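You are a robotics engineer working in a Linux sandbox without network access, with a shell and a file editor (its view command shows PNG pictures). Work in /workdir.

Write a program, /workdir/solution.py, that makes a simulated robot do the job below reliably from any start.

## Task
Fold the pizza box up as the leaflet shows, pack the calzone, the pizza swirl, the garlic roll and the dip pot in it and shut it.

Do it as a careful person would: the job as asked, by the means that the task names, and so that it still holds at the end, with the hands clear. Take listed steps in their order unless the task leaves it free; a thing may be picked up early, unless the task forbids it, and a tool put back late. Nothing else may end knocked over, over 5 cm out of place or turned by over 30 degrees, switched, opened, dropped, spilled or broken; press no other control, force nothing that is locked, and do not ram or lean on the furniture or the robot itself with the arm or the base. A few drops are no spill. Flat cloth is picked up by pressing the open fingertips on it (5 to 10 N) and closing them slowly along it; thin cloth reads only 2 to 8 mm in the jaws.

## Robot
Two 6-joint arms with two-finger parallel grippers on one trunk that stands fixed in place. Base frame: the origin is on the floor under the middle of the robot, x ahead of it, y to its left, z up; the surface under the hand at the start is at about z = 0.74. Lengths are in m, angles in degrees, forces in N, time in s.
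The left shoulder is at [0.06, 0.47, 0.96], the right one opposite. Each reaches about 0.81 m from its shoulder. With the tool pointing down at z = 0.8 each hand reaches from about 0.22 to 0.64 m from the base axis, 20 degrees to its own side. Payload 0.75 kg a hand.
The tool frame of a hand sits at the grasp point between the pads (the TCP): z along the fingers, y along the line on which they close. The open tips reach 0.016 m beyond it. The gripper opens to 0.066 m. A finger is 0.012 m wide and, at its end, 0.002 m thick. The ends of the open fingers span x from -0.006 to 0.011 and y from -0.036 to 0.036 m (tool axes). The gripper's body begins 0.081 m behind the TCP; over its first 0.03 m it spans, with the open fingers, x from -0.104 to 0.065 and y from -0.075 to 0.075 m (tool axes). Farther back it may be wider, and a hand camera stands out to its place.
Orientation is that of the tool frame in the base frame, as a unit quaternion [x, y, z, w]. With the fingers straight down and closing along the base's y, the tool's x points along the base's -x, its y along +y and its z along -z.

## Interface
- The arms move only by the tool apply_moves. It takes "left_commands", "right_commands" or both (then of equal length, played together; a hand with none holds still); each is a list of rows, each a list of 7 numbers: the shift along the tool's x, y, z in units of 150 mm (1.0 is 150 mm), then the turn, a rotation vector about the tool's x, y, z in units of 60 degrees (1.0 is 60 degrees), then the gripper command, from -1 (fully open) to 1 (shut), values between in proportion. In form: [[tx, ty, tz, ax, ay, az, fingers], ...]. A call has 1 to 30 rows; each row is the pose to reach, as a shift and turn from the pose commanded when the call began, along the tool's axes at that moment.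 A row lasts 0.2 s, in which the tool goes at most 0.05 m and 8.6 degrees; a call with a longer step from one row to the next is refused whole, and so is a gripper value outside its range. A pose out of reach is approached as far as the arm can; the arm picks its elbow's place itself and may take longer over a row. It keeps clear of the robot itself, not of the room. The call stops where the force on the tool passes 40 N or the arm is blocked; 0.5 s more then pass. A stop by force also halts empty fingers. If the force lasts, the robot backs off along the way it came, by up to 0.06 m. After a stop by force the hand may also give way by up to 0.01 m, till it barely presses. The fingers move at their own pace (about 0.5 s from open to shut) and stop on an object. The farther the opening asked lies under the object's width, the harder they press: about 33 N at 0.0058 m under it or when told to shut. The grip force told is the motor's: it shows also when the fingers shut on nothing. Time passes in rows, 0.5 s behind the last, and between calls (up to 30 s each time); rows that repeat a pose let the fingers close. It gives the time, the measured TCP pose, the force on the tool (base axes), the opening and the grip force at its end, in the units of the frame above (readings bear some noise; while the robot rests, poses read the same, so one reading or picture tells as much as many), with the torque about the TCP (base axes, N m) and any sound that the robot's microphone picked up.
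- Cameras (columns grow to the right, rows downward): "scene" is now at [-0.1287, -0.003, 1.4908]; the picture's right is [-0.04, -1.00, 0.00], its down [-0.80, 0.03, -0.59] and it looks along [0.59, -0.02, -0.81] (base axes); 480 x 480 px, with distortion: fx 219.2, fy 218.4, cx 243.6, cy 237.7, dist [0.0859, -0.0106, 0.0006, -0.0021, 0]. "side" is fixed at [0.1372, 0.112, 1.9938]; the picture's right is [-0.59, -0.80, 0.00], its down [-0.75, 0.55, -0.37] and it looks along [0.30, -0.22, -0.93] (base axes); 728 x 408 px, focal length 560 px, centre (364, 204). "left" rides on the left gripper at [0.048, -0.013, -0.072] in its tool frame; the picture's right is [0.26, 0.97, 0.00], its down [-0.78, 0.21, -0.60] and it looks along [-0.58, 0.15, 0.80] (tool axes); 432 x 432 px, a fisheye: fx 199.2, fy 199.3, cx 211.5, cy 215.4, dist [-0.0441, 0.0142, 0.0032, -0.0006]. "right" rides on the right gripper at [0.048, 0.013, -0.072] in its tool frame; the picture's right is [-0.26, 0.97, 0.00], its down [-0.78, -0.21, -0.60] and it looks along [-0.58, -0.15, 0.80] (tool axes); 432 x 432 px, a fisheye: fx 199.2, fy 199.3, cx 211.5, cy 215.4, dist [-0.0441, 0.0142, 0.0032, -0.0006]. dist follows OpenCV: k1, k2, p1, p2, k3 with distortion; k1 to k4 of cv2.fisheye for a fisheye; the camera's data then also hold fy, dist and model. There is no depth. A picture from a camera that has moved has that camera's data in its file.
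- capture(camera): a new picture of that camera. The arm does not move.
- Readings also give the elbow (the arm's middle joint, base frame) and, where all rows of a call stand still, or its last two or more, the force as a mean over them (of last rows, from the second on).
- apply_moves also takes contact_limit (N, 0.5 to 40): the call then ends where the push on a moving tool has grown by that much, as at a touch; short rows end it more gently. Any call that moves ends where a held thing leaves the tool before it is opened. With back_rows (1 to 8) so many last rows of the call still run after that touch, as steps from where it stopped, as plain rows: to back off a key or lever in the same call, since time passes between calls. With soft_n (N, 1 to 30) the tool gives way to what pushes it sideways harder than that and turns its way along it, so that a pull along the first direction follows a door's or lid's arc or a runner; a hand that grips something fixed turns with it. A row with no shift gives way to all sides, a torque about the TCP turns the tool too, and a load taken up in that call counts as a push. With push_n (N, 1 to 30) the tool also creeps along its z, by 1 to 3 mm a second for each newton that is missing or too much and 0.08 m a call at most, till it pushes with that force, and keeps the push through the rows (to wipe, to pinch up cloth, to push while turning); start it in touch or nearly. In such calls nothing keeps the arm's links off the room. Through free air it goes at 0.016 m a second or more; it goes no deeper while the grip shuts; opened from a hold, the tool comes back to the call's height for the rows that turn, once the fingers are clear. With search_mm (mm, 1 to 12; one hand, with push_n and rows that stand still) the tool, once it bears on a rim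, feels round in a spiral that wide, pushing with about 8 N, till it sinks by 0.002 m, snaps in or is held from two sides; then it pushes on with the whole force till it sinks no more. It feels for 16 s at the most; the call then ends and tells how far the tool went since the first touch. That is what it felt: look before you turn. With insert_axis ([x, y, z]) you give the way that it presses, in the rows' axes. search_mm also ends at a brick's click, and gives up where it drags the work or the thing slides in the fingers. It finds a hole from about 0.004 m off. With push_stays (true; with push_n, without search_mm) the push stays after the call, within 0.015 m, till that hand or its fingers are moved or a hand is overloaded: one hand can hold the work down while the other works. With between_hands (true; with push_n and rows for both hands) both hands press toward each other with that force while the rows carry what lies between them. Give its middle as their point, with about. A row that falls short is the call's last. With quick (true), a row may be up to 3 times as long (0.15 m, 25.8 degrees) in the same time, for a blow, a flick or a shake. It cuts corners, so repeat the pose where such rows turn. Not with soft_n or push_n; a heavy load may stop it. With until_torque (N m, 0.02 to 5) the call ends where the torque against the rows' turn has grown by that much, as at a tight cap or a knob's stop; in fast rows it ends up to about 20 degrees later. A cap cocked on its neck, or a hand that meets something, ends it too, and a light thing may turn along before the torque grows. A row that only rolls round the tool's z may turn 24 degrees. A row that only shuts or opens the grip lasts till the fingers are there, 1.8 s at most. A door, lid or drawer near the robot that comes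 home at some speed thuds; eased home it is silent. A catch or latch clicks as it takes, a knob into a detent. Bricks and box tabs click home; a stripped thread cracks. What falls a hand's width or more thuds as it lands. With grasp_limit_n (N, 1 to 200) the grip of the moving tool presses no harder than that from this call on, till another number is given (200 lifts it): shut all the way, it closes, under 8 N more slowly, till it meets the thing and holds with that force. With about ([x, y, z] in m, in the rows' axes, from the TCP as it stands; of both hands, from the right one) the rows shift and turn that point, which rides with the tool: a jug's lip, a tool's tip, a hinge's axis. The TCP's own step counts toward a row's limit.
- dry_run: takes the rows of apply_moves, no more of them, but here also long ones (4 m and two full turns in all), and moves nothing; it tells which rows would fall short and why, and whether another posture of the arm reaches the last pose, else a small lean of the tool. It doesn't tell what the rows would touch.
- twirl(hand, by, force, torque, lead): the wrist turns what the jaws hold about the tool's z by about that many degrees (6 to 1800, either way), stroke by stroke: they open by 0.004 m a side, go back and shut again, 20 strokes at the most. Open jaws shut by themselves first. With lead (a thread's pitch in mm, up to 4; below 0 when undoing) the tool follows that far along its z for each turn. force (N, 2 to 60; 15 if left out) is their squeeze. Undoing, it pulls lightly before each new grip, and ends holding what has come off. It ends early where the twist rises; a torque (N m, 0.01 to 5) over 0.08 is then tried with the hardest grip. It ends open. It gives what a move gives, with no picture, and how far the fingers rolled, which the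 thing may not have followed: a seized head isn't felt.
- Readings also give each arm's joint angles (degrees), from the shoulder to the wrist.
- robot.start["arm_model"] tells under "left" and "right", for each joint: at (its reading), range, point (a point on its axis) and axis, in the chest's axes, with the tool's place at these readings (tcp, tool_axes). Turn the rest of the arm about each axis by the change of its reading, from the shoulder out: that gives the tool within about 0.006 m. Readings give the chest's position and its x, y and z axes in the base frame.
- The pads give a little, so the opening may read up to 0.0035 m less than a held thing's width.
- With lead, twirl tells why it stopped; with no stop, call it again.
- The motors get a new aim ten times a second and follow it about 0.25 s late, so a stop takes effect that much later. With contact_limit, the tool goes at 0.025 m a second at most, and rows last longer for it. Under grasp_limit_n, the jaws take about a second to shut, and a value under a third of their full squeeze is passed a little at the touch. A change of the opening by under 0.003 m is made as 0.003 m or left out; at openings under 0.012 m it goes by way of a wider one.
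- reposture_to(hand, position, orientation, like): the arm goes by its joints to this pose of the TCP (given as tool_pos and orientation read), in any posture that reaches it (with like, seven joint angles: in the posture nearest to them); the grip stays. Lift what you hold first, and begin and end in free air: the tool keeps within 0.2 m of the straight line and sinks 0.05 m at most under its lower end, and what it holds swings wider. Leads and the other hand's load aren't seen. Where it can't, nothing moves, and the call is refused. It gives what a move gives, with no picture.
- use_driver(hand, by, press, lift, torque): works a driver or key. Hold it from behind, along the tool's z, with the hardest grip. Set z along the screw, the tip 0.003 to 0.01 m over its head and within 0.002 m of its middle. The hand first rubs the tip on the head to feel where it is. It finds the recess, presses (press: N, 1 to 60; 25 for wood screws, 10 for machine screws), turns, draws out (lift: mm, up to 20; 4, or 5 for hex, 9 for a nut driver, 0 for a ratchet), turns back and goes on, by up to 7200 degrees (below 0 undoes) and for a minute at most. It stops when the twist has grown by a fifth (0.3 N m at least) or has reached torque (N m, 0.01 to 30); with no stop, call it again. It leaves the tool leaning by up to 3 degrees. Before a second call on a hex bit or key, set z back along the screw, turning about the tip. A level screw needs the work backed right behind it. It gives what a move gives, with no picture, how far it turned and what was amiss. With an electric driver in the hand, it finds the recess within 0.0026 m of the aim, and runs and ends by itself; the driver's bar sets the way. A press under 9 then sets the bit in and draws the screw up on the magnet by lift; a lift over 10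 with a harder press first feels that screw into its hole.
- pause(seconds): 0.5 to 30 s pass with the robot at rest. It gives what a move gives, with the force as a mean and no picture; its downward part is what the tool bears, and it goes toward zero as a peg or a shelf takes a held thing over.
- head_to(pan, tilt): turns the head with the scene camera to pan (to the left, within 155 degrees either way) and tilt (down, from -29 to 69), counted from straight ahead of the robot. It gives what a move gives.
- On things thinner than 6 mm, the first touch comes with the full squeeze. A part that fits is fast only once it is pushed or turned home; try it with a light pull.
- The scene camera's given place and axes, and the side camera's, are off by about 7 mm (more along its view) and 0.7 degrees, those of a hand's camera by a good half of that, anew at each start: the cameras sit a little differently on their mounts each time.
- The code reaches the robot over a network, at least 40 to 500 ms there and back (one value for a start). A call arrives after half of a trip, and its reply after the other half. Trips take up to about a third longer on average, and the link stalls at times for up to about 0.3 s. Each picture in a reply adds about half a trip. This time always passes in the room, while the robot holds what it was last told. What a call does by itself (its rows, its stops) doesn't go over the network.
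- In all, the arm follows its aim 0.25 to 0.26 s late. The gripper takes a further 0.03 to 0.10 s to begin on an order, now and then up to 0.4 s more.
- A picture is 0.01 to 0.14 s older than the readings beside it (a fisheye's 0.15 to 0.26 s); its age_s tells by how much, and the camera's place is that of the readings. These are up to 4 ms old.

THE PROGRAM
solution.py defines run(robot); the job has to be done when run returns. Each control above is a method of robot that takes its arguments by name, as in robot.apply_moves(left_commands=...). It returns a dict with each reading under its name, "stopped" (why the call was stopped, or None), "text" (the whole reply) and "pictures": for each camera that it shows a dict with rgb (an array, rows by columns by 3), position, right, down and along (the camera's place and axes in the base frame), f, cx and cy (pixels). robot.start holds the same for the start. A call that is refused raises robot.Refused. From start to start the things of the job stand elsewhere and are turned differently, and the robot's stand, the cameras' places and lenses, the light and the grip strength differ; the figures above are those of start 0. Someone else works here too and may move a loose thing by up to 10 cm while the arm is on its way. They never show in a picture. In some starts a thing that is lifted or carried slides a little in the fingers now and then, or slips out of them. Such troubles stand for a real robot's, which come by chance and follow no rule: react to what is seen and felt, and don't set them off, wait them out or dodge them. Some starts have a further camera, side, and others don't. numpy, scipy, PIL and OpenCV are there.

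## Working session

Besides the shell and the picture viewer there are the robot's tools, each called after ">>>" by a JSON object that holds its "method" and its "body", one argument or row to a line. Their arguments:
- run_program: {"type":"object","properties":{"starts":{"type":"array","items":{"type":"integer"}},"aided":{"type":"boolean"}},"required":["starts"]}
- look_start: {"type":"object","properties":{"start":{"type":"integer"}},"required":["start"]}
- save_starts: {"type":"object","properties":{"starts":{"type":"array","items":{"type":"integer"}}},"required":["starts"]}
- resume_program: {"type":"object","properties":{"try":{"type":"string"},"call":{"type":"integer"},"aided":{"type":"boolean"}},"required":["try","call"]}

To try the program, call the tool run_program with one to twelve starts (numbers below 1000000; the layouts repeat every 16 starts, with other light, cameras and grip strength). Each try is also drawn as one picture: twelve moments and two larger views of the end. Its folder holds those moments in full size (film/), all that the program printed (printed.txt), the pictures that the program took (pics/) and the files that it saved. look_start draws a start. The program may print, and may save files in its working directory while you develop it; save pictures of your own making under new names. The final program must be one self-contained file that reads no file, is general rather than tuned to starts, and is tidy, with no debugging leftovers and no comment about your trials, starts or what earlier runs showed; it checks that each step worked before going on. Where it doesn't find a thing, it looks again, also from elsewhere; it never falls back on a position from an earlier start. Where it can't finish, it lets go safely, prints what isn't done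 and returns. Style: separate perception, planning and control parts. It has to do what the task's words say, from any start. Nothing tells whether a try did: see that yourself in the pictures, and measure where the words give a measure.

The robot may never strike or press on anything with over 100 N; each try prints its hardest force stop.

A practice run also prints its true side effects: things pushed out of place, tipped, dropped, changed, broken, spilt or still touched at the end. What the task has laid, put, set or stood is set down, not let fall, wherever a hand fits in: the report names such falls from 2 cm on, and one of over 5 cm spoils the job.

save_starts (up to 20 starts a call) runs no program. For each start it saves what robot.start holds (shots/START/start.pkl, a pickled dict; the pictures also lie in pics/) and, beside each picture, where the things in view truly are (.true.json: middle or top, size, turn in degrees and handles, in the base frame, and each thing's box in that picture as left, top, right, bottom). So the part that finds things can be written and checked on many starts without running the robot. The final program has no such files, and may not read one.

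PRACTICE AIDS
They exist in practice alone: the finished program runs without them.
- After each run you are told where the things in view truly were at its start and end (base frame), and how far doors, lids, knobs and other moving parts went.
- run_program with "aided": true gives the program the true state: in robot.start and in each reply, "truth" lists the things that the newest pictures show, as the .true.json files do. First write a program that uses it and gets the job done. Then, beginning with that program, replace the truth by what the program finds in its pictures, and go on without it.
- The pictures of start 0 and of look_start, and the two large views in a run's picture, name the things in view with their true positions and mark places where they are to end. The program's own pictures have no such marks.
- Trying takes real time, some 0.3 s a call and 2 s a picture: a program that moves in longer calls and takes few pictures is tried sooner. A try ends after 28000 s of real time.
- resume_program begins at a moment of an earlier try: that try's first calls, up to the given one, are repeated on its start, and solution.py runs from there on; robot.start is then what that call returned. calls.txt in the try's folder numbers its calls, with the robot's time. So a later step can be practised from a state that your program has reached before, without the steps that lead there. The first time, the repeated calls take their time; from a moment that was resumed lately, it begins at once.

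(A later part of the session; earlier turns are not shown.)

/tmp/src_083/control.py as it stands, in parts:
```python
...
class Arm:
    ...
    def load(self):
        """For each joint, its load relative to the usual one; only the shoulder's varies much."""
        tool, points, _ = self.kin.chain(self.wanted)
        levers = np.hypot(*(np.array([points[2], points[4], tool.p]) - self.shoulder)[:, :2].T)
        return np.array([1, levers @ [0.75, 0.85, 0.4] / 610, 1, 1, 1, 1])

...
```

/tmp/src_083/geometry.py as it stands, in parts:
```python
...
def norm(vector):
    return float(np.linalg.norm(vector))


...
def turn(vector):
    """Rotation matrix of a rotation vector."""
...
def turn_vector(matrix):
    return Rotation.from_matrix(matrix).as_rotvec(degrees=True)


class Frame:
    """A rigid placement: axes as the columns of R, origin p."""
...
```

```bash
cd /workdir; grep -h "lever from" runs/084*/detail.txt runs/083*/detail.txt | awk '{print $6,$7}' | awk '{split($2,a,">"); if(a[1]<3) print $1, a[2]}' | sort -k1,1 -k2,2n | awk '{s[$1]=s[$1]" "$2} END{for(k in s) print k":"s[k]}'; for d in runs/084*; do echo $d $(grep -c "lever from" $d/detail.txt) $(grep "lever from" $d/detail.txt | awk '{split($7,a,">"); if(a[3]-a[1]<6) printf "%s:%s ",$6,$7}'); done
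```

```text
nW: 10 40 45 45 46 46 47 47 47 48 48 48 49 49 50 50
fS: 15 16 25 26 36 37 38 39 40 41 41 42 42 42 42 42 42 42 43 44
FL: 32 33 36 45 46 47 47 47 49 49 49 49 50 50 50
fW: 6 7 14 25 25 33 36 44 45 46 48 49 49 49 50 50 50 50
nS: 3 3 3 3 3 4 4 4 5 8 9 9 15 32 35 37 39 39 40 40 40 40 41 41 41 41 41 42 42 42
runs/084_start64 18 fS:0>15>2
runs/084_start66 17
runs/084_start67 15
runs/084_start69 17 fS:34>64>35
runs/084_start72 17
runs/084_start74 6
runs/084_start76 16
runs/084_start77 16
runs/084_start78 25 fS:0>16>1 fS:27>59>32 fW:0>14>0 fW:0>6>0 fW:0>7>1 fW:7>30>11
runs/084_start79 16 nS:0>3>0 nS:0>3>0 nS:0>9>0 nS:0>4>0 nS:0>4>0 nS:0>3>0 nS:0>3>0 nS:0>5>0 nS:0>4>0 nS:0>15>1
```

```bash
cd /workdir; cat > /tmp/t.py <<'E'
import pickle,sys,numpy as np
np.set_printoptions(precision=3,suppress=True,linewidth=200)
L=pickle.load(open(f'/workdir/runs/{sys.argv[1]}/log.pkl','rb'))
for c,n,k,r in L:
    if int(sys.argv[2])<=c<=int(sys.argv[3]):
        print(c,n,{a:b for a,b in k.items() if 'commands' not in a}); 
        for a,b in k.items():
            if 'commands' in a: print(np.array(b)*[150,150,150,60,60,60,1])
        print(r['text'][:int(sys.argv[4])].replace('\n',' | ')); print(r['right_joint angles'],r['right_torque'],r['right_ft_force'])
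E
python /tmp/t.py 084_start79 215 220 420
```

```text
215 apply_moves {}
[[-0.292 -0.533  4.776  0.233 -0.086  0.078 -1.   ]
 [-0.248 -0.834  7.745  0.364 -0.062  0.095 -1.   ]
 [ 9.242  5.768 18.352 -0.974  1.751  1.003 -1.   ]
 [ 9.242  5.768 18.352 -0.974  1.751  1.003 -1.   ]
 [ 9.242  5.768 18.352 -0.974  1.751  1.003 -1.   ]
 [ 9.242  5.768 18.352 -0.974  1.751  1.003 -1.   ]]
clock: 467.3 | left_tool_pos: [0.3286, 0.4886, 1.0356] | left_orientation: [0.004, 1.0, -0.014, 0.003] | left_ft_force: [-0.7, 0.2, -0.2] | left_mean force: [-0.05, -0.01, -0.11] | left_torque: [0.01, 0.01, -0.02] | left_grip_width: 0.0659 | left_finger_force: 0.0 | left_joint angles: [-5.2, -16.8, 0.0, 112.4, 1.7, 84.3, -5.9] | left_elbow: [0.0299, 0.4671, 1.2638] | right_tool_pos: [0.2986, -0.2094, 0.7565] | right_orientation: [-0.58, 0
[49.5, 25.4, 0.0, 120.9, -6.6, 32.6, -16.0] [-0.32, -0.64, 0.23] [-1.1, -1.4, 21.9]
216 apply_moves {'grasp_limit_n': 9}
[[ 2.27   1.523  2.323 -0.321  0.437  0.22  -0.215]
 [ 2.27   1.523  2.323 -0.321  0.437  0.22  -0.215]
 [ 2.27   1.523  2.323 -0.321  0.437  0.22  -0.215]
 [ 2.27   1.523  2.323 -0.321  0.437  0.22  -0.215]
 [ 2.27   1.523  2.323 -0.321  0.437  0.22  -0.215]
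 [ 2.27   1.523  2.323 -0.321  0.437  0.22  -0.215]]
clock: 469.4 | left_tool_pos: [0.3286, 0.4886, 1.0356] | left_orientation: [0.004, 1.0, -0.014, 0.003] | left_ft_force: [0.1, -0.3, -0.2] | left_mean force: [-0.03, -0.1, 0.11] | left_torque: [-0.03, 0.01, 0.01] | left_grip_width: 0.0659 | left_finger_force: 0.0 | left_joint angles: [-5.2, -16.8, 0.0, 112.4, 1.7, 84.3, -5.9] | left_elbow: [0.0299, 0.4671, 1.2638] | right_tool_pos: [0.3005, -0.2097, 0.7564] | right_orientation: [-0.578, 0.
[49.2, 25.4, 0.0, 121.0, -6.6, 32.3, -16.0] [-0.55, -0.67, 0.23] [2.3, 0.7, 23.4]
217 apply_moves {}
[[-2.866 -2.338 -2.148 -1.269 -0.151  0.275 -0.215]
 [-2.656 -2.856 -2.54  -2.519 -0.089  0.531 -0.215]
 [-2.656 -2.856 -2.54  -2.519 -0.089  0.531 -0.215]]
clock: 471.0 | left_tool_pos: [0.3286, 0.4886, 1.0356] | left_orientation: [0.004, 1.0, -0.014, 0.003] | left_ft_force: [0.0, -1.0, 0.1] | left_torque: [-0.03, -0.03, 0.01] | left_grip_width: 0.0659 | left_finger_force: 0.1 | left_joint angles: [-5.2, -16.8, 0.0, 112.4, 1.7, 84.3, -5.9] | left_elbow: [0.0299, 0.4671, 1.2638] | right_tool_pos: [0.301, -0.2105, 0.7576] | right_orientation: [-0.578, 0.816, -0.011, 0.009] | right_ft_force: [-
[47.9, 25.5, 0.0, 120.2, -2.7, 33.6, -20.4] [-0.35, -0.87, 0.32] [-3.9, -4.8, 22.8]
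218 apply_moves {}
[[ 0.  0.  0.  0.  0.  0. -1.]
 [ 0.  0.  0.  0.  0.  0. -1.]
 [ 0.  0.  0.  0.  0.  0. -1.]
 [ 0.  0.  0.  0.  0.  0. -1.]]
clock: 473.0 | left_tool_pos: [0.3286, 0.4886, 1.0356] | left_orientation: [0.004, 1.0, -0.014, 0.003] | left_ft_force: [-0.4, -0.2, -1.3] | left_mean force: [0.27, -0.16, -0.16] | left_torque: [0.0, 0.02, 0.01] | left_grip_width: 0.0659 | left_finger_force: 0.1 | left_joint angles: [-5.2, -16.8, 0.0, 112.4, 1.7, 84.3, -5.9] | left_elbow: [0.0299, 0.4671, 1.2638] | right_tool_pos: [0.3009, -0.2103, 0.7578] | right_orientation: [-0.577, 0.
[47.9, 25.4, 0.0, 120.2, -2.6, 33.6, -20.4] [-0.14, -0.03, -0.04] [-0.5, 1.3, 2.0]
219 apply_moves {}
[[-1.191  2.847 -4.441  3.095 -0.91  -0.921 -1.   ]
 [-1.191  2.847 -4.441  3.095 -0.91  -0.921 -1.   ]
 [-1.191  2.847 -4.441  3.095 -0.91  -0.921 -1.   ]]
clock: 474.6 | left_tool_pos: [0.3286, 0.4886, 1.0356] | left_orientation: [0.004, 1.0, -0.014, 0.003] | left_ft_force: [0.7, 0.4, 0.5] | left_mean force: [0.22, 0.17, 0.2] | left_torque: [-0.01, -0.01, 0.02] | left_grip_width: 0.0659 | left_finger_force: 0.1 | left_joint angles: [-5.2, -16.8, 0.0, 112.4, 1.7, 84.3, -5.9] | left_elbow: [0.0299, 0.4671, 1.2638] | right_tool_pos: [0.2995, -0.2093, 0.7578] | right_orientation: [-0.579, 0.814
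[49.8, 24.1, 0.0, 123.3, -8.7, 28.4, -13.6] [-0.07, 0.76, 0.02] [4.6, 3.5, 16.2]
220 apply_moves {'grasp_limit_n': 11}
[[ 0.275  0.184  0.283 -0.039  0.053  0.027 -0.215]
 [ 0.275  0.184  0.283 -0.039  0.053  0.027 -0.215]
 [ 0.275  0.184  0.283 -0.039  0.053  0.027 -0.215]
 [ 0.275  0.184  0.283 -0.039  0.053  0.027 -0.215]
 [ 0.275  0.184  0.283 -0.039  0.053  0.027 -0.215]
 [ 0.275  0.184  0.283 -0.039  0.053  0.027 -0.215]]
clock: 476.9 | left_tool_pos: [0.3286, 0.4886, 1.0356] | left_orientation: [0.004, 1.0, -0.014, 0.003] | left_ft_force: [-0.2, 0.2, 0.3] | left_mean force: [-0.15, 0.18, -0.17] | left_torque: [-0.01, 0.03, -0.01] | left_grip_width: 0.0659 | left_finger_force: 0.0 | left_joint angles: [-5.2, -16.8, 0.0, 112.4, 1.7, 84.3, -5.9] | left_elbow: [0.0299, 0.4671, 1.2638] | right_tool_pos: [0.2888, -0.205, 0.7567] | right_orientation: [-0.586, 0.
[51.3, 24.0, 0.0, 124.0, -8.1, 28.1, -13.5] [-0.24, 0.54, -0.07] [-1.6, 4.9, 16.4]
```

```bash
cd /workdir; cat > /tmp/short2.py <<'E'
import pickle,sys,glob,numpy as np
sys.path.insert(0,'/workdir/src')
from harness import *
np.set_printoptions(precision=2,suppress=True,linewidth=200)
def rd(r,h): return Frame(Rotation.from_quat(r[h+'_orientation']).as_matrix(),1000*np.array(r[h+'_tool_pos']))
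rows=[]
for f in sorted(glob.glob('/workdir/runs/08[234]*/log.pkl')):
    L=pickle.load(open(f,'rb')); C={}; prev=None; g={}
    for c,n,k,r in L:
        if n=='capture': continue
        for h in('left','right'):
            if h not in C: C[h]=rd(r,h); g[h]=-1
            if h+'_commands' in k:
                W=np.array(k[h+'_commands']); w=W[-1]
                off=norm(turn_vector(rd(prev,h).R.T@C[h].R))
                short="can't take" in r['text']
                if off>2.5 or short: rows.append((150*norm(W[0,:3]),60*norm(W[0,3:6]),abs(W[0,6]-g[h]),off,short,len(W),c,f.split('/')[-2],h))
                C[h]=rd(r,h) if r.get('stopped') else C[h]@Frame(turn(60*w[3:6]),150*w[:3]); g[h]=w[6]
        prev=r
rows.sort()
print(len(rows))
for x in rows:
    if x[0]<0.5 or x[4]: print('%.2f %.2f dg%.2f off%.1f'%x[:4],*x[4:])
E
python /tmp/short2.py | awk 'NR<90' | cut -c1-100
```

```text
3320
0.00 0.00 dg0.00 off2.5 False 13 384 083_start52 right
0.00 0.00 dg0.00 off2.5 False 13 716 083_start55 right
0.00 0.00 dg0.00 off2.5 False 13 809 084_start66 right
0.00 0.00 dg0.00 off2.5 False 13 721 084_start67 right
0.00 0.00 dg0.00 off2.6 False 13 206 083_start57 right
0.00 0.00 dg0.00 off2.6 False 13 940 084_start66 right
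0.00 0.00 dg0.00 off2.6 False 13 207 083_start55 right
0.00 0.00 dg0.00 off2.8 False 13 342 084_start67 right
0.00 0.00 dg0.00 off2.8 False 13 193 084_start74 right
0.00 0.00 dg0.00 off2.8 False 13 253 083_start59 right
0.00 0.00 dg0.00 off2.8 False 13 180 084_start76 right
0.00 0.00 dg0.00 off2.8 False 13 207 084_start67 right
0.00 0.00 dg0.00 off2.9 False 13 354 083_start54 right
0.00 0.00 dg0.00 off2.9 False 13 207 083_start49 right
0.00 0.00 dg0.00 off2.9 False 13 203 083_start51 right
0.00 0.00 dg0.00 off3.0 False 13 287 084_start78 right
0.00 0.00 dg0.00 off3.0 False 13 222 083_start54 right
0.00 0.00 dg0.00 off3.0 False 14 183 084_start79 right
0.00 0.00 dg0.00 off3.0 False 13 211 084_start66 right
0.00 0.00 dg0.00 off3.0 False 13 226 083_start52 right
0.00 0.00 dg0.00 off3.1 False 13 203 083_start52 right
0.00 0.00 dg0.00 off3.1 False 13 246 084_start69 right
0.00 0.00 dg0.00 off3.1 False 13 437 084_start78 right
0.00 0.00 dg0.00 off3.2 False 13 210 084_start77 right
0.00 0.00 dg0.00 off3.3 False 13 987 083_start51 right
0.00 0.00 dg0.00 off3.4 False 13 222 084_start72 right
0.00 0.00 dg0.00 off3.4 False 14 237 084_start64 right
0.00 0.00 dg0.00 off3.5 False 14 830 083_start51 right
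0.00 0.00 dg0.00 off3.6 False 13 459 084_start78 right
0.00 0.00 dg0.00 off3.8 False 13 878 084_start67 right
0.00 0.00 dg0.12 off2.7 False 9 544 084_start72 right
0.00 0.00 dg0.73 off2.5 False 5 979 084_start76 right
0.00 0.00 dg0.73 off2.5 False 5 766 084_start67 right
0.00 0.00 dg0.73 off2.5 False 5 612 084_start67 right
0.00 0.00 dg0.73 off2.6 False 5 1298 084_start78 right
0.00 0.00 dg0.73 off2.7 False 5 853 083_start51 right
0.00 0.00 dg0.78 off2.4 True 4 301 084_start79 right
0.00 0.00 dg0.78 off2.6 True 4 433 084_start79 right
0.00 0.00 dg0.78 off2.2 True 4 380 084_start79 right
0.00 0.00 dg0.78 off3.7 False 6 382 084_start79 right
0.00 0.00 dg0.78 off2.7 True 4 243 084_start79 right
0.00 0.00 dg0.78 off2.5 True 4 271 084_start79 right
0.00 0.00 dg0.78 off2.4 True 4 353 084_start79 right
0.00 0.00 dg0.78 off4.3 False 6 355 084_start79 right
0.00 0.00 dg0.78 off3.2 True 4 328 084_start79 right
0.00 0.00 dg0.78 off2.6 True 4 405 084_start79 right
0.00 0.00 dg0.78 off2.6 False 4 109 084_start64 right
0.00 0.00 dg0.78 off2.0 True 4 493 084_start79 right
0.00 0.00 dg0.78 off3.8 False 4 111 082_start14 right
0.00 0.00 dg0.78 off2.3 True 4 462 084_start79 right
0.00 0.00 dg0.78 off2.5 False 4 84 084_start72 right
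0.00 0.00 dg0.78 off2.7 False 4 80 083_start55 right
0.00 0.00 dg0.78 off2.8 False 4 83 084_start77 right
0.00 0.00 dg0.78 off2.9 False 4 237 083_start51 right
0.00 0.00 dg0.78 off3.1 False 4 238 084_start74 right
0.00 0.00 dg0.78 off3.1 False 4 228 083_start55 right
0.00 0.00 dg0.78 off3.1 False 6 239 083_start51 right
0.00 0.00 dg0.78 off3.2 False 4 201 084_start76 right
0.00 0.00 dg0.78 off3.4 False 4 244 084_start67 right
0.00 0.00 dg0.78 off3.5 True 4 289 083_start59 right
0.00 0.00 dg0.78 off3.5 False 4 263 083_start52 right
0.00 0.00 dg0.78 off3.5 False 4 308 084_start78 right
0.00 0.00 dg0.78 off3.6 False 6 275 084_start64 right
0.00 0.00 dg0.78 off3.7 False 4 81 084_start78 right
0.00 0.00 dg0.78 off3.7 True 4 218 084_start79 right
0.00 0.00 dg0.78 off3.7 False 4 124 082_start13 right
0.00 0.00 dg0.78 off3.9 False 4 283 084_start69 right
0.00 0.00 dg0.78 off4.0 False 4 245 084_start77 right
0.00 0.00 dg0.78 off4.4 False 4 125 082_start4 right
0.00 0.00 dg0.78 off4.5 False 4 245 084_start66 right
0.00 0.00 dg0.78 off4.6 False 4 259 083_start54 right
0.00 0.00 dg0.78 off4.7 False 4 258 084_start72 right
0.00 0.00 dg0.78 off4.8 False 4 228 083_start49 right
0.00 0.00 dg0.78 off4.8 False 4 226 083_start57 right
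0.00 0.00 dg0.78 off4.9 False 4 273 084_start64 right
0.00 0.00 dg0.78 off5.0 False 6 83 084_start78 right
0.00 0.00 dg0.79 off2.6 False 4 256 083_start55 right
0.00 0.00 dg0.79 off2.8 False 4 113 084_start78 right
0.00 0.00 dg0.79 off3.3 False 4 284 083_start55 right
0.00 0.00 dg1.00 off3.2 False 4 836 084_start69 right
0.00 0.00 dg1.00 off3.5 False 4 786 083_start52 right
0.00 0.00 dg1.00 off5.6 False 4 780 084_start67 right
0.00 0.00 dg1.00 off6.1 False 4 846 084_start66 right
0.00 0.00 dg1.00 off1.6 True 4 790 084_start78 right
0.00 0.00 dg1.00 off2.9 False 6 818 083_start54 right
0.00 0.00 dg1.00 off3.9 False 4 816 083_start54 right
0.00 0.00 dg1.00 off5.0 False 4 889 083_start51 right
0.00 0.00 dg1.00 off2.6 False 4 1110 083_start59 right
```

```bash
cd /workdir; python /tmp/short2.py | grep True | cut -c1-100; python /tmp/short2.py | awk '$1>0 && $1<0.5' | wc -l;  python /tmp/short2.py | awk '$1>0 && $1<0.5 && $3!="dg0.00"' | head -20; python /tmp/t.py 084_start79 218 218 4000 | tr '|' '\n' | tail -12; python dev/log.py 084_start78 783 795 fW
```

```text
0.00 0.00 dg0.78 off2.4 True 4 301 084_start79 right
0.00 0.00 dg0.78 off2.6 True 4 433 084_start79 right
0.00 0.00 dg0.78 off2.2 True 4 380 084_start79 right
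0.00 0.00 dg0.78 off2.7 True 4 243 084_start79 right
0.00 0.00 dg0.78 off2.5 True 4 271 084_start79 right
0.00 0.00 dg0.78 off2.4 True 4 353 084_start79 right
0.00 0.00 dg0.78 off3.2 True 4 328 084_start79 right
0.00 0.00 dg0.78 off2.6 True 4 405 084_start79 right
0.00 0.00 dg0.78 off2.0 True 4 493 084_start79 right
0.00 0.00 dg0.78 off2.3 True 4 462 084_start79 right
0.00 0.00 dg0.78 off3.5 True 4 289 083_start59 right
0.00 0.00 dg0.78 off3.7 True 4 218 084_start79 right
0.00 0.00 dg1.00 off1.6 True 4 790 084_start78 right
0.00 0.00 dg1.00 off2.8 True 4 764 084_start78 right
0.00 0.00 dg1.00 off3.3 True 4 1169 084_start78 right
0.00 0.00 dg1.00 off3.3 True 4 826 084_start76 right
0.00 0.00 dg1.00 off3.4 True 4 180 082_start14 right
0.00 0.00 dg1.00 off4.0 True 4 733 084_start78 right
55
0.04 0.01 dg0.78 off4.3 False 6 435 084_start79 right
0.07 0.01 dg0.73 off2.9 False 5 831 083_start51 right
0.11 0.02 dg1.00 off3.9 False 6 1010 083_start51 right
0.12 0.01 dg1.00 off8.3 False 6 735 084_start78 right
0.23 0.04 dg1.00 off2.6 False 6 994 084_start64 right
0.25 0.04 dg0.78 off4.9 False 6 273 084_start79 right
0.30 0.05 dg0.78 off4.8 False 6 245 084_start79 right
0.39 0.07 dg0.78 off2.6 False 6 240 084_start74 right
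0.40 0.05 dg1.00 off2.6 False 6 600 083_start49 right
0.44 0.07 dg0.78 off5.2 False 6 220 084_start79 right
0.47 0.06 dg1.58 off2.9 False 6 160 084_start72 right
0.47 0.08 dg1.00 off3.1 False 6 870 083_start57 right
 right_mean force: [-0.57, 1.41, 2.65] 
 right_torque: [-0.14, -0.03, -0.04] 
 right_grip_width: 0.0657 
 right_finger_force: 0.0 
 right_joint angles: [47.9, 25.4, 0.0, 120.2, -2.6, 33.6, -20.4] 
 right_elbow: [0.1819, -0.3341, 1.205] 
 right hand out of reach, approached as far as the arm can: row 1 (row 1: the arm can't take that pose from this posture; short by 0.0 m and 3.0 degrees) 
 right joints allow a turn about the tool's z of: [190.0, -150.0] 
 chest position: [-0.0002, -0.0002, 0.96] 
 chest axes: [[1.0, 0.0, 0.0001], [0.0, 1.0, 0.0], [-0.0001, 0.0, 1.0]] 
 head pan, tilt: [-11.9, 54.0]
[47.9, 25.4, 0.0, 120.2, -2.6, 33.6, -20.4] [-0.14, -0.03, -0.04] [-0.5, 1.3, 2.0]
783 r2 537,-279,30 F-8,-3,2 w66/0 c7,6,9 box=483,-20,742,y-10,t0 
784 r2 539,-278,26 F-6,-3,3 w66/0 c5,5,7 
785 r2 530,-281,20 F13,5,-6 w66/0 c7,3,19 box=482,-20,742,y-10,t0 
786 r2 531,-282,22 F-2,-2,-5 w66/0 c12,4,22 box=482,-20,741,y-11,t0 
787 r6 534,-281,17 F-15,-5,26 w65/0 c-6,-5,-17 box=482,-20,742,y-10,t0 
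788 r6 535,-281,17 F-4,-1,27 w61/8 c-7,-5,-18 box=484,-21,742,y-10,t0 
789 r3 534,-281,19 F12,4,11 w60/8 c-7,-4,-8 fW=5 
790 r4 533,-281,20 F4,1,-1 w65/0 c-6,-4,-9 fW=1 box=483,-21,742,y-11,t0 
791 r3 534,-282,19 F-4,-1,25 w65/1 c-8,-7,-20 
792 r6 533,-281,18 F-11,-3,30 w61/10 c-7,-8,-22 fW=0 box=484,-20,742,y-11,t0 
793 r1 532,-281,20 F9,0,18 w60/9 c-14,5,-12 fW=4 
794 r1 531,-281,21 F13,1,22 w60/12 c-21,4,-20 fW=7 
795 r1 519,-278,20 F-1,-2,34 w33/3 c-12,0,-22 fW=1 box=484,-20,742,y-10,t0 
```

```bash
cd /workdir; sed -n 68,82p runs/084_start79/detail.txt | cut -c1-250; python dev/log.py 084_start79 596 650 nS,nBE,nFE,fS | cut -c1-150
```

```text
577 t1146 look 2 at [ 423.  -259.   -19.8] moved [ 7.7 -3.8 -0.3] err [-3.9  2.1 -0.1] nS 44(+4) 
580 t1151 look 1 at [ 423.  -259.   -19.8] moved [ 3.9 -2.1  0.1] err [-3.9  2.  -0.2] 
596 t1220 look 2 at [ 399.  -248.   -21.8] moved [6.  5.  0.2] err [-2.8  1.8 -0.1] nFE -29(+0) nBE -29(+1) nW 0(+1) nS 90(-1) 
596 t1220 fS=84 nS=90 nBE=-29 nFE=-29 box 399 -248 742 yaw -22 tilt 0
596 t1220 done fold up the near side
596 t1220 station Ear [ 396.2 -246.2  -21.9] -> [ 373. -207.   -4.]
599 t1228 look 1 at [ 399.  -248.   -21.8] moved [ 2.8 -1.8  0.1] err [-3.   2.3 -0.9] 
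615 t1260 look 1 at [ 378.  -207.    -4.1] moved [ 5.   0.  -0.1] err [-2.4  1.5  0.2] 
623 t1277 look 1 at [ 378. -207.   -4.] moved [ 2.4 -1.5 -0.2] err [-8.9  2.3  0.7] nBE -29(+31) BAD
628 STOP stopped in row 2 (right hand): the force on the tool passed its limit at 58 N (the readings are from after the
628 t1286 FAIL turn in the near back ear the right arm stopped in row 2 (right hand): the force on the tool passed its limit at 58 N (the readings are from after the stop); the commanded pose is now the measured one ['turn_ear', 'reach', 'settle'] fS
635 TEXT heard: thud
645 t1333 FAIL turn in the near back ear the box is not where it was ['turn_ear', 'inspect', 'look'] fS=84 BW=2 nS=75 LID=2 fW=1 nBE=2 nFE=-24 box 246 -326 812 yaw 36 tilt 17
656 t1365 FAIL turn in the near back ear the box is not where it was ['turn_ear', 'inspect', 'look'] fS=84 BW=2 nS=75 LID=2 fW=1 nBE=2 nFE=-24 box 246 -326 812 yaw 36 tilt 17
597 r7 493,-292,116 F-9,-4,0 w66/0 c8,3,8 fS=84 nS=90 nBE=-29 nFE=-29 box=399,-248,742,y-22,t0 
598 pause0.5 
600 r3 479,-295,77 F2,1,4 w26/0 c3,-1,3 
601 r2 478,-296,75 F0,-0,3 w26/0 c3,0,4 
602 r2 477,-296,75 F-9,-3,2 w26/0 c7,4,7 
603 r4 482,-284,42 F-8,-4,3 w26/0 c7,5,8 
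604 r2 483,-283,43 F-7,-2,1 w26/0 c9,4,11 
605 r7 481,-281,44 F10,2,-3 w2/33 c5,4,14 fS=89 box=399,-247,742,y-22,t0 
606 r6 462,-214,44 F-9,-4,3 w2/33 c6,4,8 box=373,-208,743,y-4,t0 
607 r2 463,-214,45 F-3,-1,-4 w2/33 c12,2,18 box=374,-208,743,y-4,t1 
608 r2 464,-215,45 F2,2,-5 w2/33 c10,1,18 box=375,-209,743,y-4,t1 
609 r2 466,-214,44 F2,1,4 w2/33 c4,-1,4 fS=90 box=378,-207,743,y-4,t0 
610 r5 466,-214,44 F-2,-0,0 w24/0 c4,-1,4 fS=85 box=378,-207,741,y-4,t0 
611 r4 464,-236,100 F8,4,-4 w24/0 c5,-1,15 
612 r16 334,-494,299 F7,1,2 w66/0 c-1,-2,4 
613 l15 459,-29,119 F-7,5,1 w0/26 c0,0,-2 nFE=-28 
614 pause0.5 
616 l1 463,-23,106 F3,-3,2 w0/25 c1,4,-5 
617 l4 465,-23,35 F-9,8,4 w0/26 c2,3,-3 
618 l2 467,-22,35 F8,-9,-5 w0/26 c3,-1,14 
619 l2 466,-23,34 F15,-14,-6 w0/26 c1,-1,13 
620 l6 465,-23,26 F-4,3,12 w0/26 c-3,13,-22 box=378,-207,742,y-4,t0 
621 r24 263,-324,137 F2,0,4 w24/0 c0,1,1 
622 pause0.5 
624 r5 275,-332,135 F-7,-3,-1 w24/0 c7,2,5 
625 r4 277,-330,75 F1,1,5 w24/0 c1,-1,0 
626 r2 275,-330,74 F2,2,3 w24/0 c0,-1,0 
627 r3 274,-332,55 F-6,-4,30 w25/4 c3,2,-4 nS=74 nBE=-15 box=378,-207,743,y-4,t1 
628 r2 273,-332,55 F-3,-2,4 w24/2 c0,0,0 STOP
629 l4 468,-27,35 F3,-2,-5 w0/26 c-3,5,-9 
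630 l6 467,-2,135 F13,-12,-3 w0/26 c2,10,-12 nBE=-16 
631 r4 273,-332,55 F-1,-1,0 w40/0 c0,0,0 nS=70 nBE=-20 box=376,-209,744,y-4,t1 
632 r6 276,-333,146 F-3,0,-7 w40/0 c4,3,6 nS=54 nBE=-36 box=357,-191,804,y10,t14 
633 l14 330,483,299 F7,-1,1 w66/0 c1,3,0 nBE=-35 nFE=-23 box=355,-190,804,y11,t14 
634 r19 337,-495,295 F-1,0,-7 w66/0 c2,-2,9 nS=61 nBE=10 box=286,-362,1009,y53,t15 
635 r30 309,-354,216 F3,1,4 w66/0 c-2,0,-1 fS=84 nS=75 nBE=2 nFE=-24 box=246,-326,812,y36,t17 
636 r10 280,-317,191 F1,0,4 w66/0 c-2,1,-2 
637 pause0.5 
639 r26 278,-317,189 F0,-1,0 w66/0 c0,2,1 
640 pause0.5 
642 r4 278,-317,189 F0,1,2 w66/0 c0,0,0 
643 r6 278,-317,279 F-1,-0,-7 w66/0 c2,2,7 
644 r7 336,-493,296 F-7,2,-5 w66/0 c4,-3,4 
646 r30 309,-353,217 F1,-1,4 w66/0 c-2,1,-2 
647 r10 280,-316,191 F1,0,2 w66/0 c-3,1,-2 
648 pause0.5 
650 r26 278,-315,189 F1,0,1 w66/0 c-1,1,1 
```

```bash
cd /workdir; cat src/vision.py; cat dev/evaltrack.py dev/showtrack.py
```

```text
from box import *

# ---------------------------------------------------------------------------
# Perception: pictures, and the box's edges in them
# ---------------------------------------------------------------------------

SPACING, DOUBT, SHARP = 5.0, 0.2, 50.0


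def stated_frame(picture):
    axes = Rotation.from_matrix(np.array([picture[key] for key in ("right", "down", "along")]).T).as_matrix()
    return Frame(axes, 1000 * np.array(picture["position"]))


def nudge(values):
    """A small correction from three shifts and three turns."""
    return Frame(turn(values[3:6]), values[:3])


class View:
    """A picture and its camera's frame: x to the right, y down, z along the line of sight."""

    def __init__(self, picture, frame):
        self.picture, self.frame = picture, frame
        self.rgb = np.asarray(picture["rgb"], np.float32)
        grey = self.rgb.mean(2)
        dark = cv2.morphologyEx(np.uint8(grey < 0.38 * np.percentile(grey, 92)), cv2.MORPH_OPEN, np.ones((5, 5)))
        self.usable = 1.0 - cv2.dilate(dark, np.ones((7, 7)))
        self.shade = np.log(self.rgb @ np.float32([0, 0.35, 0.65]) + 20)
        self.slopes = {}

    def project(self, points, frame=None):
        frame, lens = frame or self.frame, self.picture
        x, y, z = np.moveaxis((points - frame.p) @ frame.R, -1, 0)
        k = list(lens.get("dist", [])) + [0] * 5
        if lens.get("model") == "fisheye":
            radius = np.hypot(x, y) + 1e-9
            angle = np.minimum(np.arctan2(radius, z), 1.7)
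            a2 = angle * angle
            scale = angle * (1 + a2 * (k[0] + a2 * (k[1] + a2 * (k[2] + a2 * k[3])))) / radius
            x, y = x * scale, y * scale
        else:
            x, y = x / np.maximum(z, 1), y / np.maximum(z, 1)
            r2 = np.minimum(x * x + y * y, 4)
            scale = 1 + r2 * (k[0] + r2 * (k[1] + r2 * k[4]))
            x, y = (x * scale + 2 * k[2] * x * y + k[3] * (r2 + 2 * x * x),
                    y * scale + 2 * k[3] * x * y + k[2] * (r2 + 2 * y * y))
        return np.stack([lens["f"] * x + lens["cx"], lens.get("fy", lens["f"]) * y + lens["cy"]], -1)

    @staticmethod
    def at(image, pixels):
        """The image's values at a two-dimensional array of pixels; zero outside it."""
        return cv2.remap(image.astype(np.float32, copy=False), pixels.astype(np.float32), None, cv2.INTER_LINEAR)

    def darkening(self, pixels, normals, blur):
        """How fast the picture darkens along the normals, and how fast it changes across them."""
        if blur not in self.slopes:
            smooth = cv2.GaussianBlur(self.shade, (0, 0), blur)
            self.slopes[blur] = np.dstack([g * self.usable * blur for g in np.gradient(smooth)[::-1]])
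        slope = self.at(self.slopes[blur], pixels)
        return (-slope[..., 0] * normals[..., 0] - slope[..., 1] * normals[..., 1],
                np.abs(slope[..., 0] * normals[..., 1] - slope[..., 1] * normals[..., 0]))

    def from_above(self, xs, ys, height=0.0):
        """A level plane as seen in this picture, x along the rows: colours, and where they can be used."""
        pixels = self.project(np.stack(np.meshgrid(xs, ys, [TABLE + height], indexing="ij"), -1)[:, :, 0])
        return self.at(self.rgb, pixels), self.at(self.usable, pixels) > 0.99


def inside(outline, points):
    """Which of the points lie within a polygon."""
    a = np.asarray(outline, float)
    b = np.roll(a, -1, 0)
    x, y = points[..., :1], points[..., 1:2]
    crossing = a[:, 0] + (y - a[:, 1]) * (b[:, 0] - a[:, 0]) / (b[:, 1] - a[:, 1] + 1e-12)
    return (((a[:, 1] > y) != (b[:, 1] > y)) & (x < crossing)).sum(-1) % 2 == 1


def outline_samples():
    """Points round every panel of the blank: its number, the point, the outward direction and the crease, if on one."""
    samples = []
    for number, (name, panel) in enumerate(PANELS.items()):
        joined = {other: other for other in PANELS if PANELS[other].parent == name}
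        joined |= {panel.parent: name} if panel.parent else {}
        corners = np.array(panel.outline, float)
        for a, b in zip(corners, np.roll(corners, -1, 0)):
            count = int(norm(b - a) / SPACING)
            for point in np.linspace(a, b, 2 * count + 1)[1::2]:
                out = unit([b[1] - a[1], a[0] - b[0]])
                out = -out if inside(corners, point + 0.5 * out) else out
                crease = [c for other, c in joined.items() if inside(PANELS[other].outline, point + 0.5 * out)]
                samples.append((number, [*point, 0], [*out, 0], crease[0] if crease else ""))
    return [np.array(column) for column in zip(*samples)]


def placed(box, panels, flat):
    """Where points of the flat blank are now, each on the panel with the given number."""
    frames = box.placements().values()
    R, p = np.array([frame.R for frame in frames]), np.array([frame.p for frame in frames])
    return np.einsum("nij,nj->ni", R[panels], flat) + p[panels]


class Edges:
    """The edges of a box's known panels that a camera can see.

    Their normals point to the side that should be darker: off a flat panel, into a raised one.
    `either` is the weight of the opposite contrast.
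    """

    PANEL, POINT, OUT, CREASE = outline_samples()

    def __init__(self, box, view, without=()):
        frames, names = box.placements(), box.known()
        known = np.isin(list(PANELS), names)
        creases = [name for name in names[1:] if box.angles[name] > SHARP and name not in without]
        chosen = known[self.PANEL] & np.isin(self.CREASE, [""] + creases)
        self.panel, self.flat, out, cut = self.PANEL[chosen], self.POINT[chosen], self.OUT[chosen], self.CREASE[chosen] == ""
        eyes = np.array([frame.inverse()(view.frame.p) for frame in frames.values()])
        raised = np.array([frame.R[2, 2] < 0.9 for frame in frames.values()])[self.panel]
        inner = eyes[self.panel, 2] > CARD / 2
        rim = raised & (cut | ~inner) & (((eyes[self.panel] - self.flat) * out).sum(1) > 0)
        self.flat[:, 2] = CARD * (inner != rim)
        self.flat[inner & ~cut] -= CARD / 2 * out[inner & ~cut]
        self.either = 0.7 * (raised | ~cut)
        darker = np.where(rim[:, None], np.outer(2 * inner - 1, Z), out * (1 - 2 * raised[:, None]))
        points = self.points(box)
        pixels = view.project(points)
        along, inward = (view.project(self.points(box, way)) - pixels for way in (np.cross(out, Z), darker))
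        self.scale = np.linalg.norm(along, axis=1)
        normals = along[:, ::-1] * [1, -1] / (self.scale[:, None] + 1e-9)
        self.normals = normals * np.where((normals * inward).sum(1, keepdims=True) < 0, -1, 1)
        seen = self.scale > 0.08
        for number in np.flatnonzero(known):
            frame, outline = frames[list(PANELS)[number]], list(PANELS.values())[number].outline
            start, ends = eyes[number] - Z * CARD / 2, (points - frame.p) @ frame.R - Z * CARD / 2
            behind = np.flatnonzero((start[2] * ends[:, 2] < 0) & (self.panel != number))
            share = start[2] / (start[2] - ends[behind, 2:])
            seen[behind] &= ~inside(outline, start + share * (ends[behind] - start))
        self.keep(seen)

    def keep(self, chosen):
        for key in ("panel", "flat", "either", "normals", "scale"):
            setattr(self, key, getattr(self, key)[chosen])
        return self

    def points(self, box, offset=0.0):
        return placed(box, self.panel, self.flat + offset)

    def evidence(self, view, pixels, blur, spin=0.0):
        """How far the picture speaks for or against each edge at these pixels (one row per guess)."""
        along, across = view.darkening(pixels, self.normals @ turn(Z * spin)[:2, :2], blur)
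        strength = np.maximum(np.maximum(along, -self.either * along) - across, 0)
        return strength / (strength + 0.03) - DOUBT * view.at(view.usable, pixels)

    def shares(self, pixels):
        """Edges that fall on the same line of the picture share its evidence."""
        i, j = cKDTree(pixels).query_pairs(7, output_type="ndarray").T
        apart, normals = pixels[j] - pixels[i], self.normals[i]
        across, along = (apart * normals).sum(1), apart[:, 0] * normals[:, 1] - apart[:, 1] * normals[:, 0]
        same = ((np.abs(across) < 2) & (np.abs(along) < SPACING / 2 * self.scale[i])
                & (np.abs((normals * self.normals[j]).sum(1)) > 0.9))
        return 1 / (1 + np.bincount(np.r_[i[same], j[same]], minlength=len(pixels)))

    def match(self, view, pixels, reach):
        """Where each edge is found within `reach` pixels, and whether it is found at all."""
        offsets = np.arange(-reach - 0.5, reach + 0.6, 0.5)
        rows = pixels[None] + offsets[:, None, None] * self.normals
        along, across = view.darkening(rows, self.normals, 0.8)
        strength = np.maximum(along, -self.either * along)
        peaks = (strength[1:-1] >= strength[:-2]) & (strength[1:-1] > strength[2:]) & (strength > across)[1:-1]
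        merit = peaks * np.minimum(strength[1:-1], 0.08) * np.exp(-(offsets[1:-1, None] / reach) ** 2)
        best, column = 1 + merit.argmax(0), np.arange(len(pixels))
        before, peak, after = (strength[best + i, column] for i in (-1, 0, 1))
        shift = offsets[best] + 0.25 * (before - after) / np.minimum(before - 2 * peak + after, -1e-9)
        found = (merit.max(0) > 0) & (peak > 0.012)
        return pixels + np.where(found, shift, 0)[:, None] * self.normals, found


def solve(residuals, start, spread, rounds=4, centre=None, softness=0.6):
    """Robust Gauss-Newton on pixel residuals, with a prior of the given spread about `centre`."""
    values, spread = np.array(start, float), np.asarray(spread, float)
    centre = np.array(start if centre is None else centre, float)
    for _ in range(rounds):
        errors = residuals(values)
        J = np.stack([(residuals(values + step) - errors) * 1e3 for step in np.diag(spread) * 1e-3], 1)
        change = np.zeros(len(values))
        for _ in range(6):
            weights = 1 / (1 + ((errors + J @ change) / softness) ** 2)
            change = -np.linalg.solve(J.T @ (J * weights[:, None]) + np.eye(len(values)),
                                      J.T @ (weights * errors) + (values - centre) / spread)
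        values = values + change * spread
    return values


def likely_places(box, views, reach, spin, step, count):
    """The box moved to where its edges fit best, within `reach` millimetres and `spin` degrees; the best first."""
    grid = np.arange(-reach, reach + step / 2, step)
    shifts = np.stack(np.meshgrid(grid, grid, [0]), -1).reshape(-1, 1, 3)
    turns = np.linspace(-spin, spin, 1 + 2 * math.ceil(spin / step * 2.5))
    scores, pivot = np.zeros((len(turns), len(shifts))), None
    for view in views:
        edges = Edges(box, view)
        if len(edges.panel):
            edges.keep(slice(None, None, 1 + len(edges.panel) // 300))
            points, blur = edges.points(box), max(1.0, round(0.7 * step * np.median(edges.scale)))
            pivot = np.average(points, 0, edges.scale ** 2) if pivot is None else pivot
            for i, angle in enumerate(turns):
                pixels = view.project(Frame.about(pivot, Z * angle)(points) + shifts)
                scores[i] += edges.evidence(view, pixels, blur, angle).sum(1)
    if pivot is None:
        return [box]
    cube = scores.reshape(len(turns), len(grid), -1)
    peaks = np.flatnonzero(cube == maximum_filter(cube, 3))
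    return [replace(box, frame=(Frame.about(pivot, Z * turns[i]) @ box.frame).shifted(shifts[j, 0]))
            for i, j in zip(*np.unravel_index(peaks[np.argsort(-scores.flat[peaks])[:count]], scores.shape))]


def search_place(box, views, reach, spin, step):
    return likely_places(box, views, reach, spin, step, 1)[0]


def merit(box, views, without=()):
    """How well a box explains the pictures, leaving out the lines of some creases."""
    total = 0.0
    for view in views:
        edges = Edges(box, view, without)
        if len(edges.panel):
            pixels = view.project(edges.points(box))
            total += edges.evidence(view, pixels[None], 1.0)[0] @ edges.shares(pixels)
    return total


def refine(box, views, creases=(), reaches=(3, 2, 1.5)):
    """The box with its place and the named creases fitted to the edges nearby."""
    def changed(values):
        guess = box.folded(**{name: box.angle(name) + value for name, value in zip(creases, values[3:])})
        return replace(guess, frame=box.frame @ Frame(turn(Z * values[2]), [*values[:2], 0]))

    def residuals(values):
        guess = changed(values)
        return np.concatenate([((view.project(edges.points(guess)) - found) * edges.normals).sum(1)
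                               for view, edges, found in matches])

    values = np.zeros(3 + len(creases))
    for reach in reaches:
        matches = [(view, *matched(changed(values), view, reach)) for view in views]
        values = solve(residuals, values, [10, 10, 3] + [2] * len(creases), 2, 0 * values, reach / 3)
    return changed(values)


def matched(box, view, reach):
    """The box's edges that are found in a view, and the pixels where they are."""
    edges = Edges(box, view)
    if not len(edges.panel):
        return edges, np.zeros((0, 2))
    pixels, found = edges.match(view, view.project(edges.points(box)), reach)
    return edges.keep(found), pixels[found]


def support(box, views):
    """How many points of the box's edges are in sight, and the share of them that the pictures confirm."""
    hits = [np.zeros(0, bool)]
    for view in views:
        edges = Edges(box, view)
        if len(edges.panel):
            pixels = view.project(edges.points(box))
            hits.append(edges.match(view, pixels, 1.5)[1][view.at(view.usable, pixels[None])[0] > 0.99])
    hits = np.concatenate(hits)
    return len(hits), hits.sum() / max(len(hits), 1)


def find_blank(view):
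    """The flat blank, wherever it lies in front of the robot."""
    guesses = [search_place(Box(Frame(turn(Z * yaw), [380, -170, TABLE])), [view], 220, 15, 10) for yaw in (-30, 0, 30)]
    fits = [refine(search_place(guess, [view], 12, 4, 3), [view], reaches=(2.5, 1.5)) for guess in guesses]
    return max(fits, key=lambda box: np.prod(support(box, [view])))


def likely_folds(box, views, name, without):
    """The box with one unsure crease at each angle that fits better than its neighbours, and how well."""
    guesses = [box.folded(**{name: angle}) for angle in np.arange(box.unsure[name][0], box.unsure[name][1] + 1, 3)]
    merits = [merit(guess, views, without) - 0.03 * abs(guess.angle(name) - box.angle(name)) for guess in guesses]
    return [(value, guess) for value, top, guess in zip(merits, maximum_filter(merits, 3), guesses) if value == top]


def locate(box, views, wide):
    """The box at the place where its known panels fit best."""
    places = [box] + likely_places(box, views, *((120, 24, 8) if wide else (32, 6, 4)), 4)
    places = [refine(search_place(place, views, 6, 2, 1.5), views) for place in places]
    return max(places, key=lambda place: merit(place, views) - 0.1 * norm(place.place - box.place))


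def track(box, views, wide=False):
    """The box as the pictures show it, with its unsure creases settled, or None.

    An unsure lid may hide the known panels, so the box is then also sought in the shape that it is believed to have.
    """
    believed = [locate(replace(box, unsure={}), views, wide)] if "lid" in box.unsure else []
    guesses = [locate(box, views, wide)] + [box.at(guess.place) for guess in believed]
    without = [part for name, span in box.unsure.items() if span[0] <= SHARP for part in (CURL if name == "curl" else [name])]
    for name in sorted(box.unsure, key=lambda name: list(PANELS).index(CURL[0] if name == "curl" else name)):
        folds = [fold for guess in guesses for fold in likely_folds(guess, views, name, without)]
        guesses = [guess for _, guess in sorted(folds, key=lambda fold: -fold[0])[:4]]
    fits = [refine(guess, views, list(box.unsure), (2, 1.5)) for guess in guesses + believed]
    best = max(fits, key=lambda fit: merit(fit, views, without))
    count, share = support(best, views)
    return best if count > 50 and share > 0.62 else None
import os; os.environ['OMP_NUM_THREADS']=os.environ['OPENBLAS_NUM_THREADS']='1'
import sys; sys.path.insert(0,'/workdir/dev')
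from data import *
from multiprocessing import Pool
cv2.setNumThreads(1)
def views_of(d):
    V=[View(*x) for x in d[2]]
    if len(V)==3:
        name=[n for n in d[3].unsure if n in PANELS and 'ear' not in n]
        ax=d[3].frame.R[:,0] if any(k in ' '.join(name) for k in('front wall','flap')) and not any('side' in n or 'wing' in n for n in name) else d[3].frame.R[:,1]
        V=sorted(V,key=lambda v:-abs(v.frame.R[:,2]@ax))[:2]
    return V
def one(x):
    run,d=x; call,prior,t=d[1],d[3],d[4]; V=views_of(d); t0=time.time()
    b=track(prior,V); dt=time.time()-t0
    if b is None: return run,call,None,dt
    foot=t.frame.inverse()(V[0].frame.p); foot=np.array([np.clip(foot[0],-90,90),np.clip(foot[1],-330,100),0])
    e=b.frame(foot)-t.frame(foot); cr=list(prior.unsure)
    tt=replace(prior,frame=t.frame,angles={**prior.angles,**{n:t.angles[n] for k in cr for n in(CURL if k=='curl' else[k])}},unsure={})
    return run,call,dict(box=b,true=tt,e=e[:2],yaw=b.yaw-t.yaw,ang={n:(b.angle(n),t.angle(n)) for n in cr},sup=support(b,V),m=merit(b,V,cr+list(CURL)*("curl" in cr)),mt=merit(refine(tt,V,cr,(3,2,1.5)),V,cr+list(CURL)*("curl" in cr)),n=len(V)),dt
def report(out):
    A={}; nb=0
    for run in sorted({o[0] for o in out}):
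        O=[o for o in out if o[0]==run]; E=np.array([[*r['e'],r['yaw'],r['sup'][1],r['sup'][0]] for _,_,r,_ in O if r]); med=np.median(E,0)
        print(run,len(O),'med',med.round(2).tolist(),'p90',np.percentile(np.abs(E-med)[:,:3],90,0).round(1).tolist(),'share min %.2f count min %d'%(E[:,3].min(),E[:,4].min()))
        for _,call,r,dt in O:
            if r is None: print('  ',call,'None'); continue
            for n,(a,t) in r['ang'].items(): A.setdefault(n.split()[-1],[]).append(a-t)
            off={n:v for n,v in r['ang'].items() if abs(v[0]-v[1])>(12 if n=='curl' or 'ear' in n else 6)}
            if norm(r['e']-med[:2])>4.5 or abs(r['yaw']-med[2])>1.5 or off:
                nb+=1
                if nb<40: print('  ',call,r['n'],r['e'],'yaw %.1f'%r['yaw'],' '.join('%s %.0f/%.0f'%(n,*v) for n,v in off.items()),'sup %d %.2f'%r['sup'],'m %.0f/%.0f'%(r['m'],r['mt']))
    print(len(out),"bad",nb,{n:np.percentile(v,[5,50,95]).round().astype(int).tolist() for n,v in A.items()},'t %.1f'%np.mean([o[3] for o in out]))
if __name__=='__main__':
    runs=[r.split('/')[-1] for a in sys.argv[1:] for r in sorted(glob.glob('/workdir/runs/'+a+'*'))]; X=[(r,d) for r in runs for d in load(r,'look')]
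    with Pool(2) as p: out=p.map(one,X,1)
    pickle.dump(out,open('/tmp/track.pkl','wb')); report(out)
import sys; sys.path.insert(0,'/workdir/dev')
from evaltrack import *
out={(r,c):x for r,c,x,_ in pickle.load(open('/tmp/track.pkl','rb'))}; ims=[]
for a in sys.argv[1:]:
    r,c=a.split(':'); r=glob.glob('/workdir/runs/'+r.replace('_','_start'))[0].split('/')[-1]; d=[d for d in load(r,'look') if d[1]==int(c)][0]; x=out.get((r,int(c)))
    for v in views_of(d): ims.append(overlay(v,x['box'] if x else d[3],1.25,label=a,box2=x['true'] if x else d[4]))
sheet(ims,'/tmp/m.png',min(3,len(ims)) if len(ims)!=4 else 2)
```

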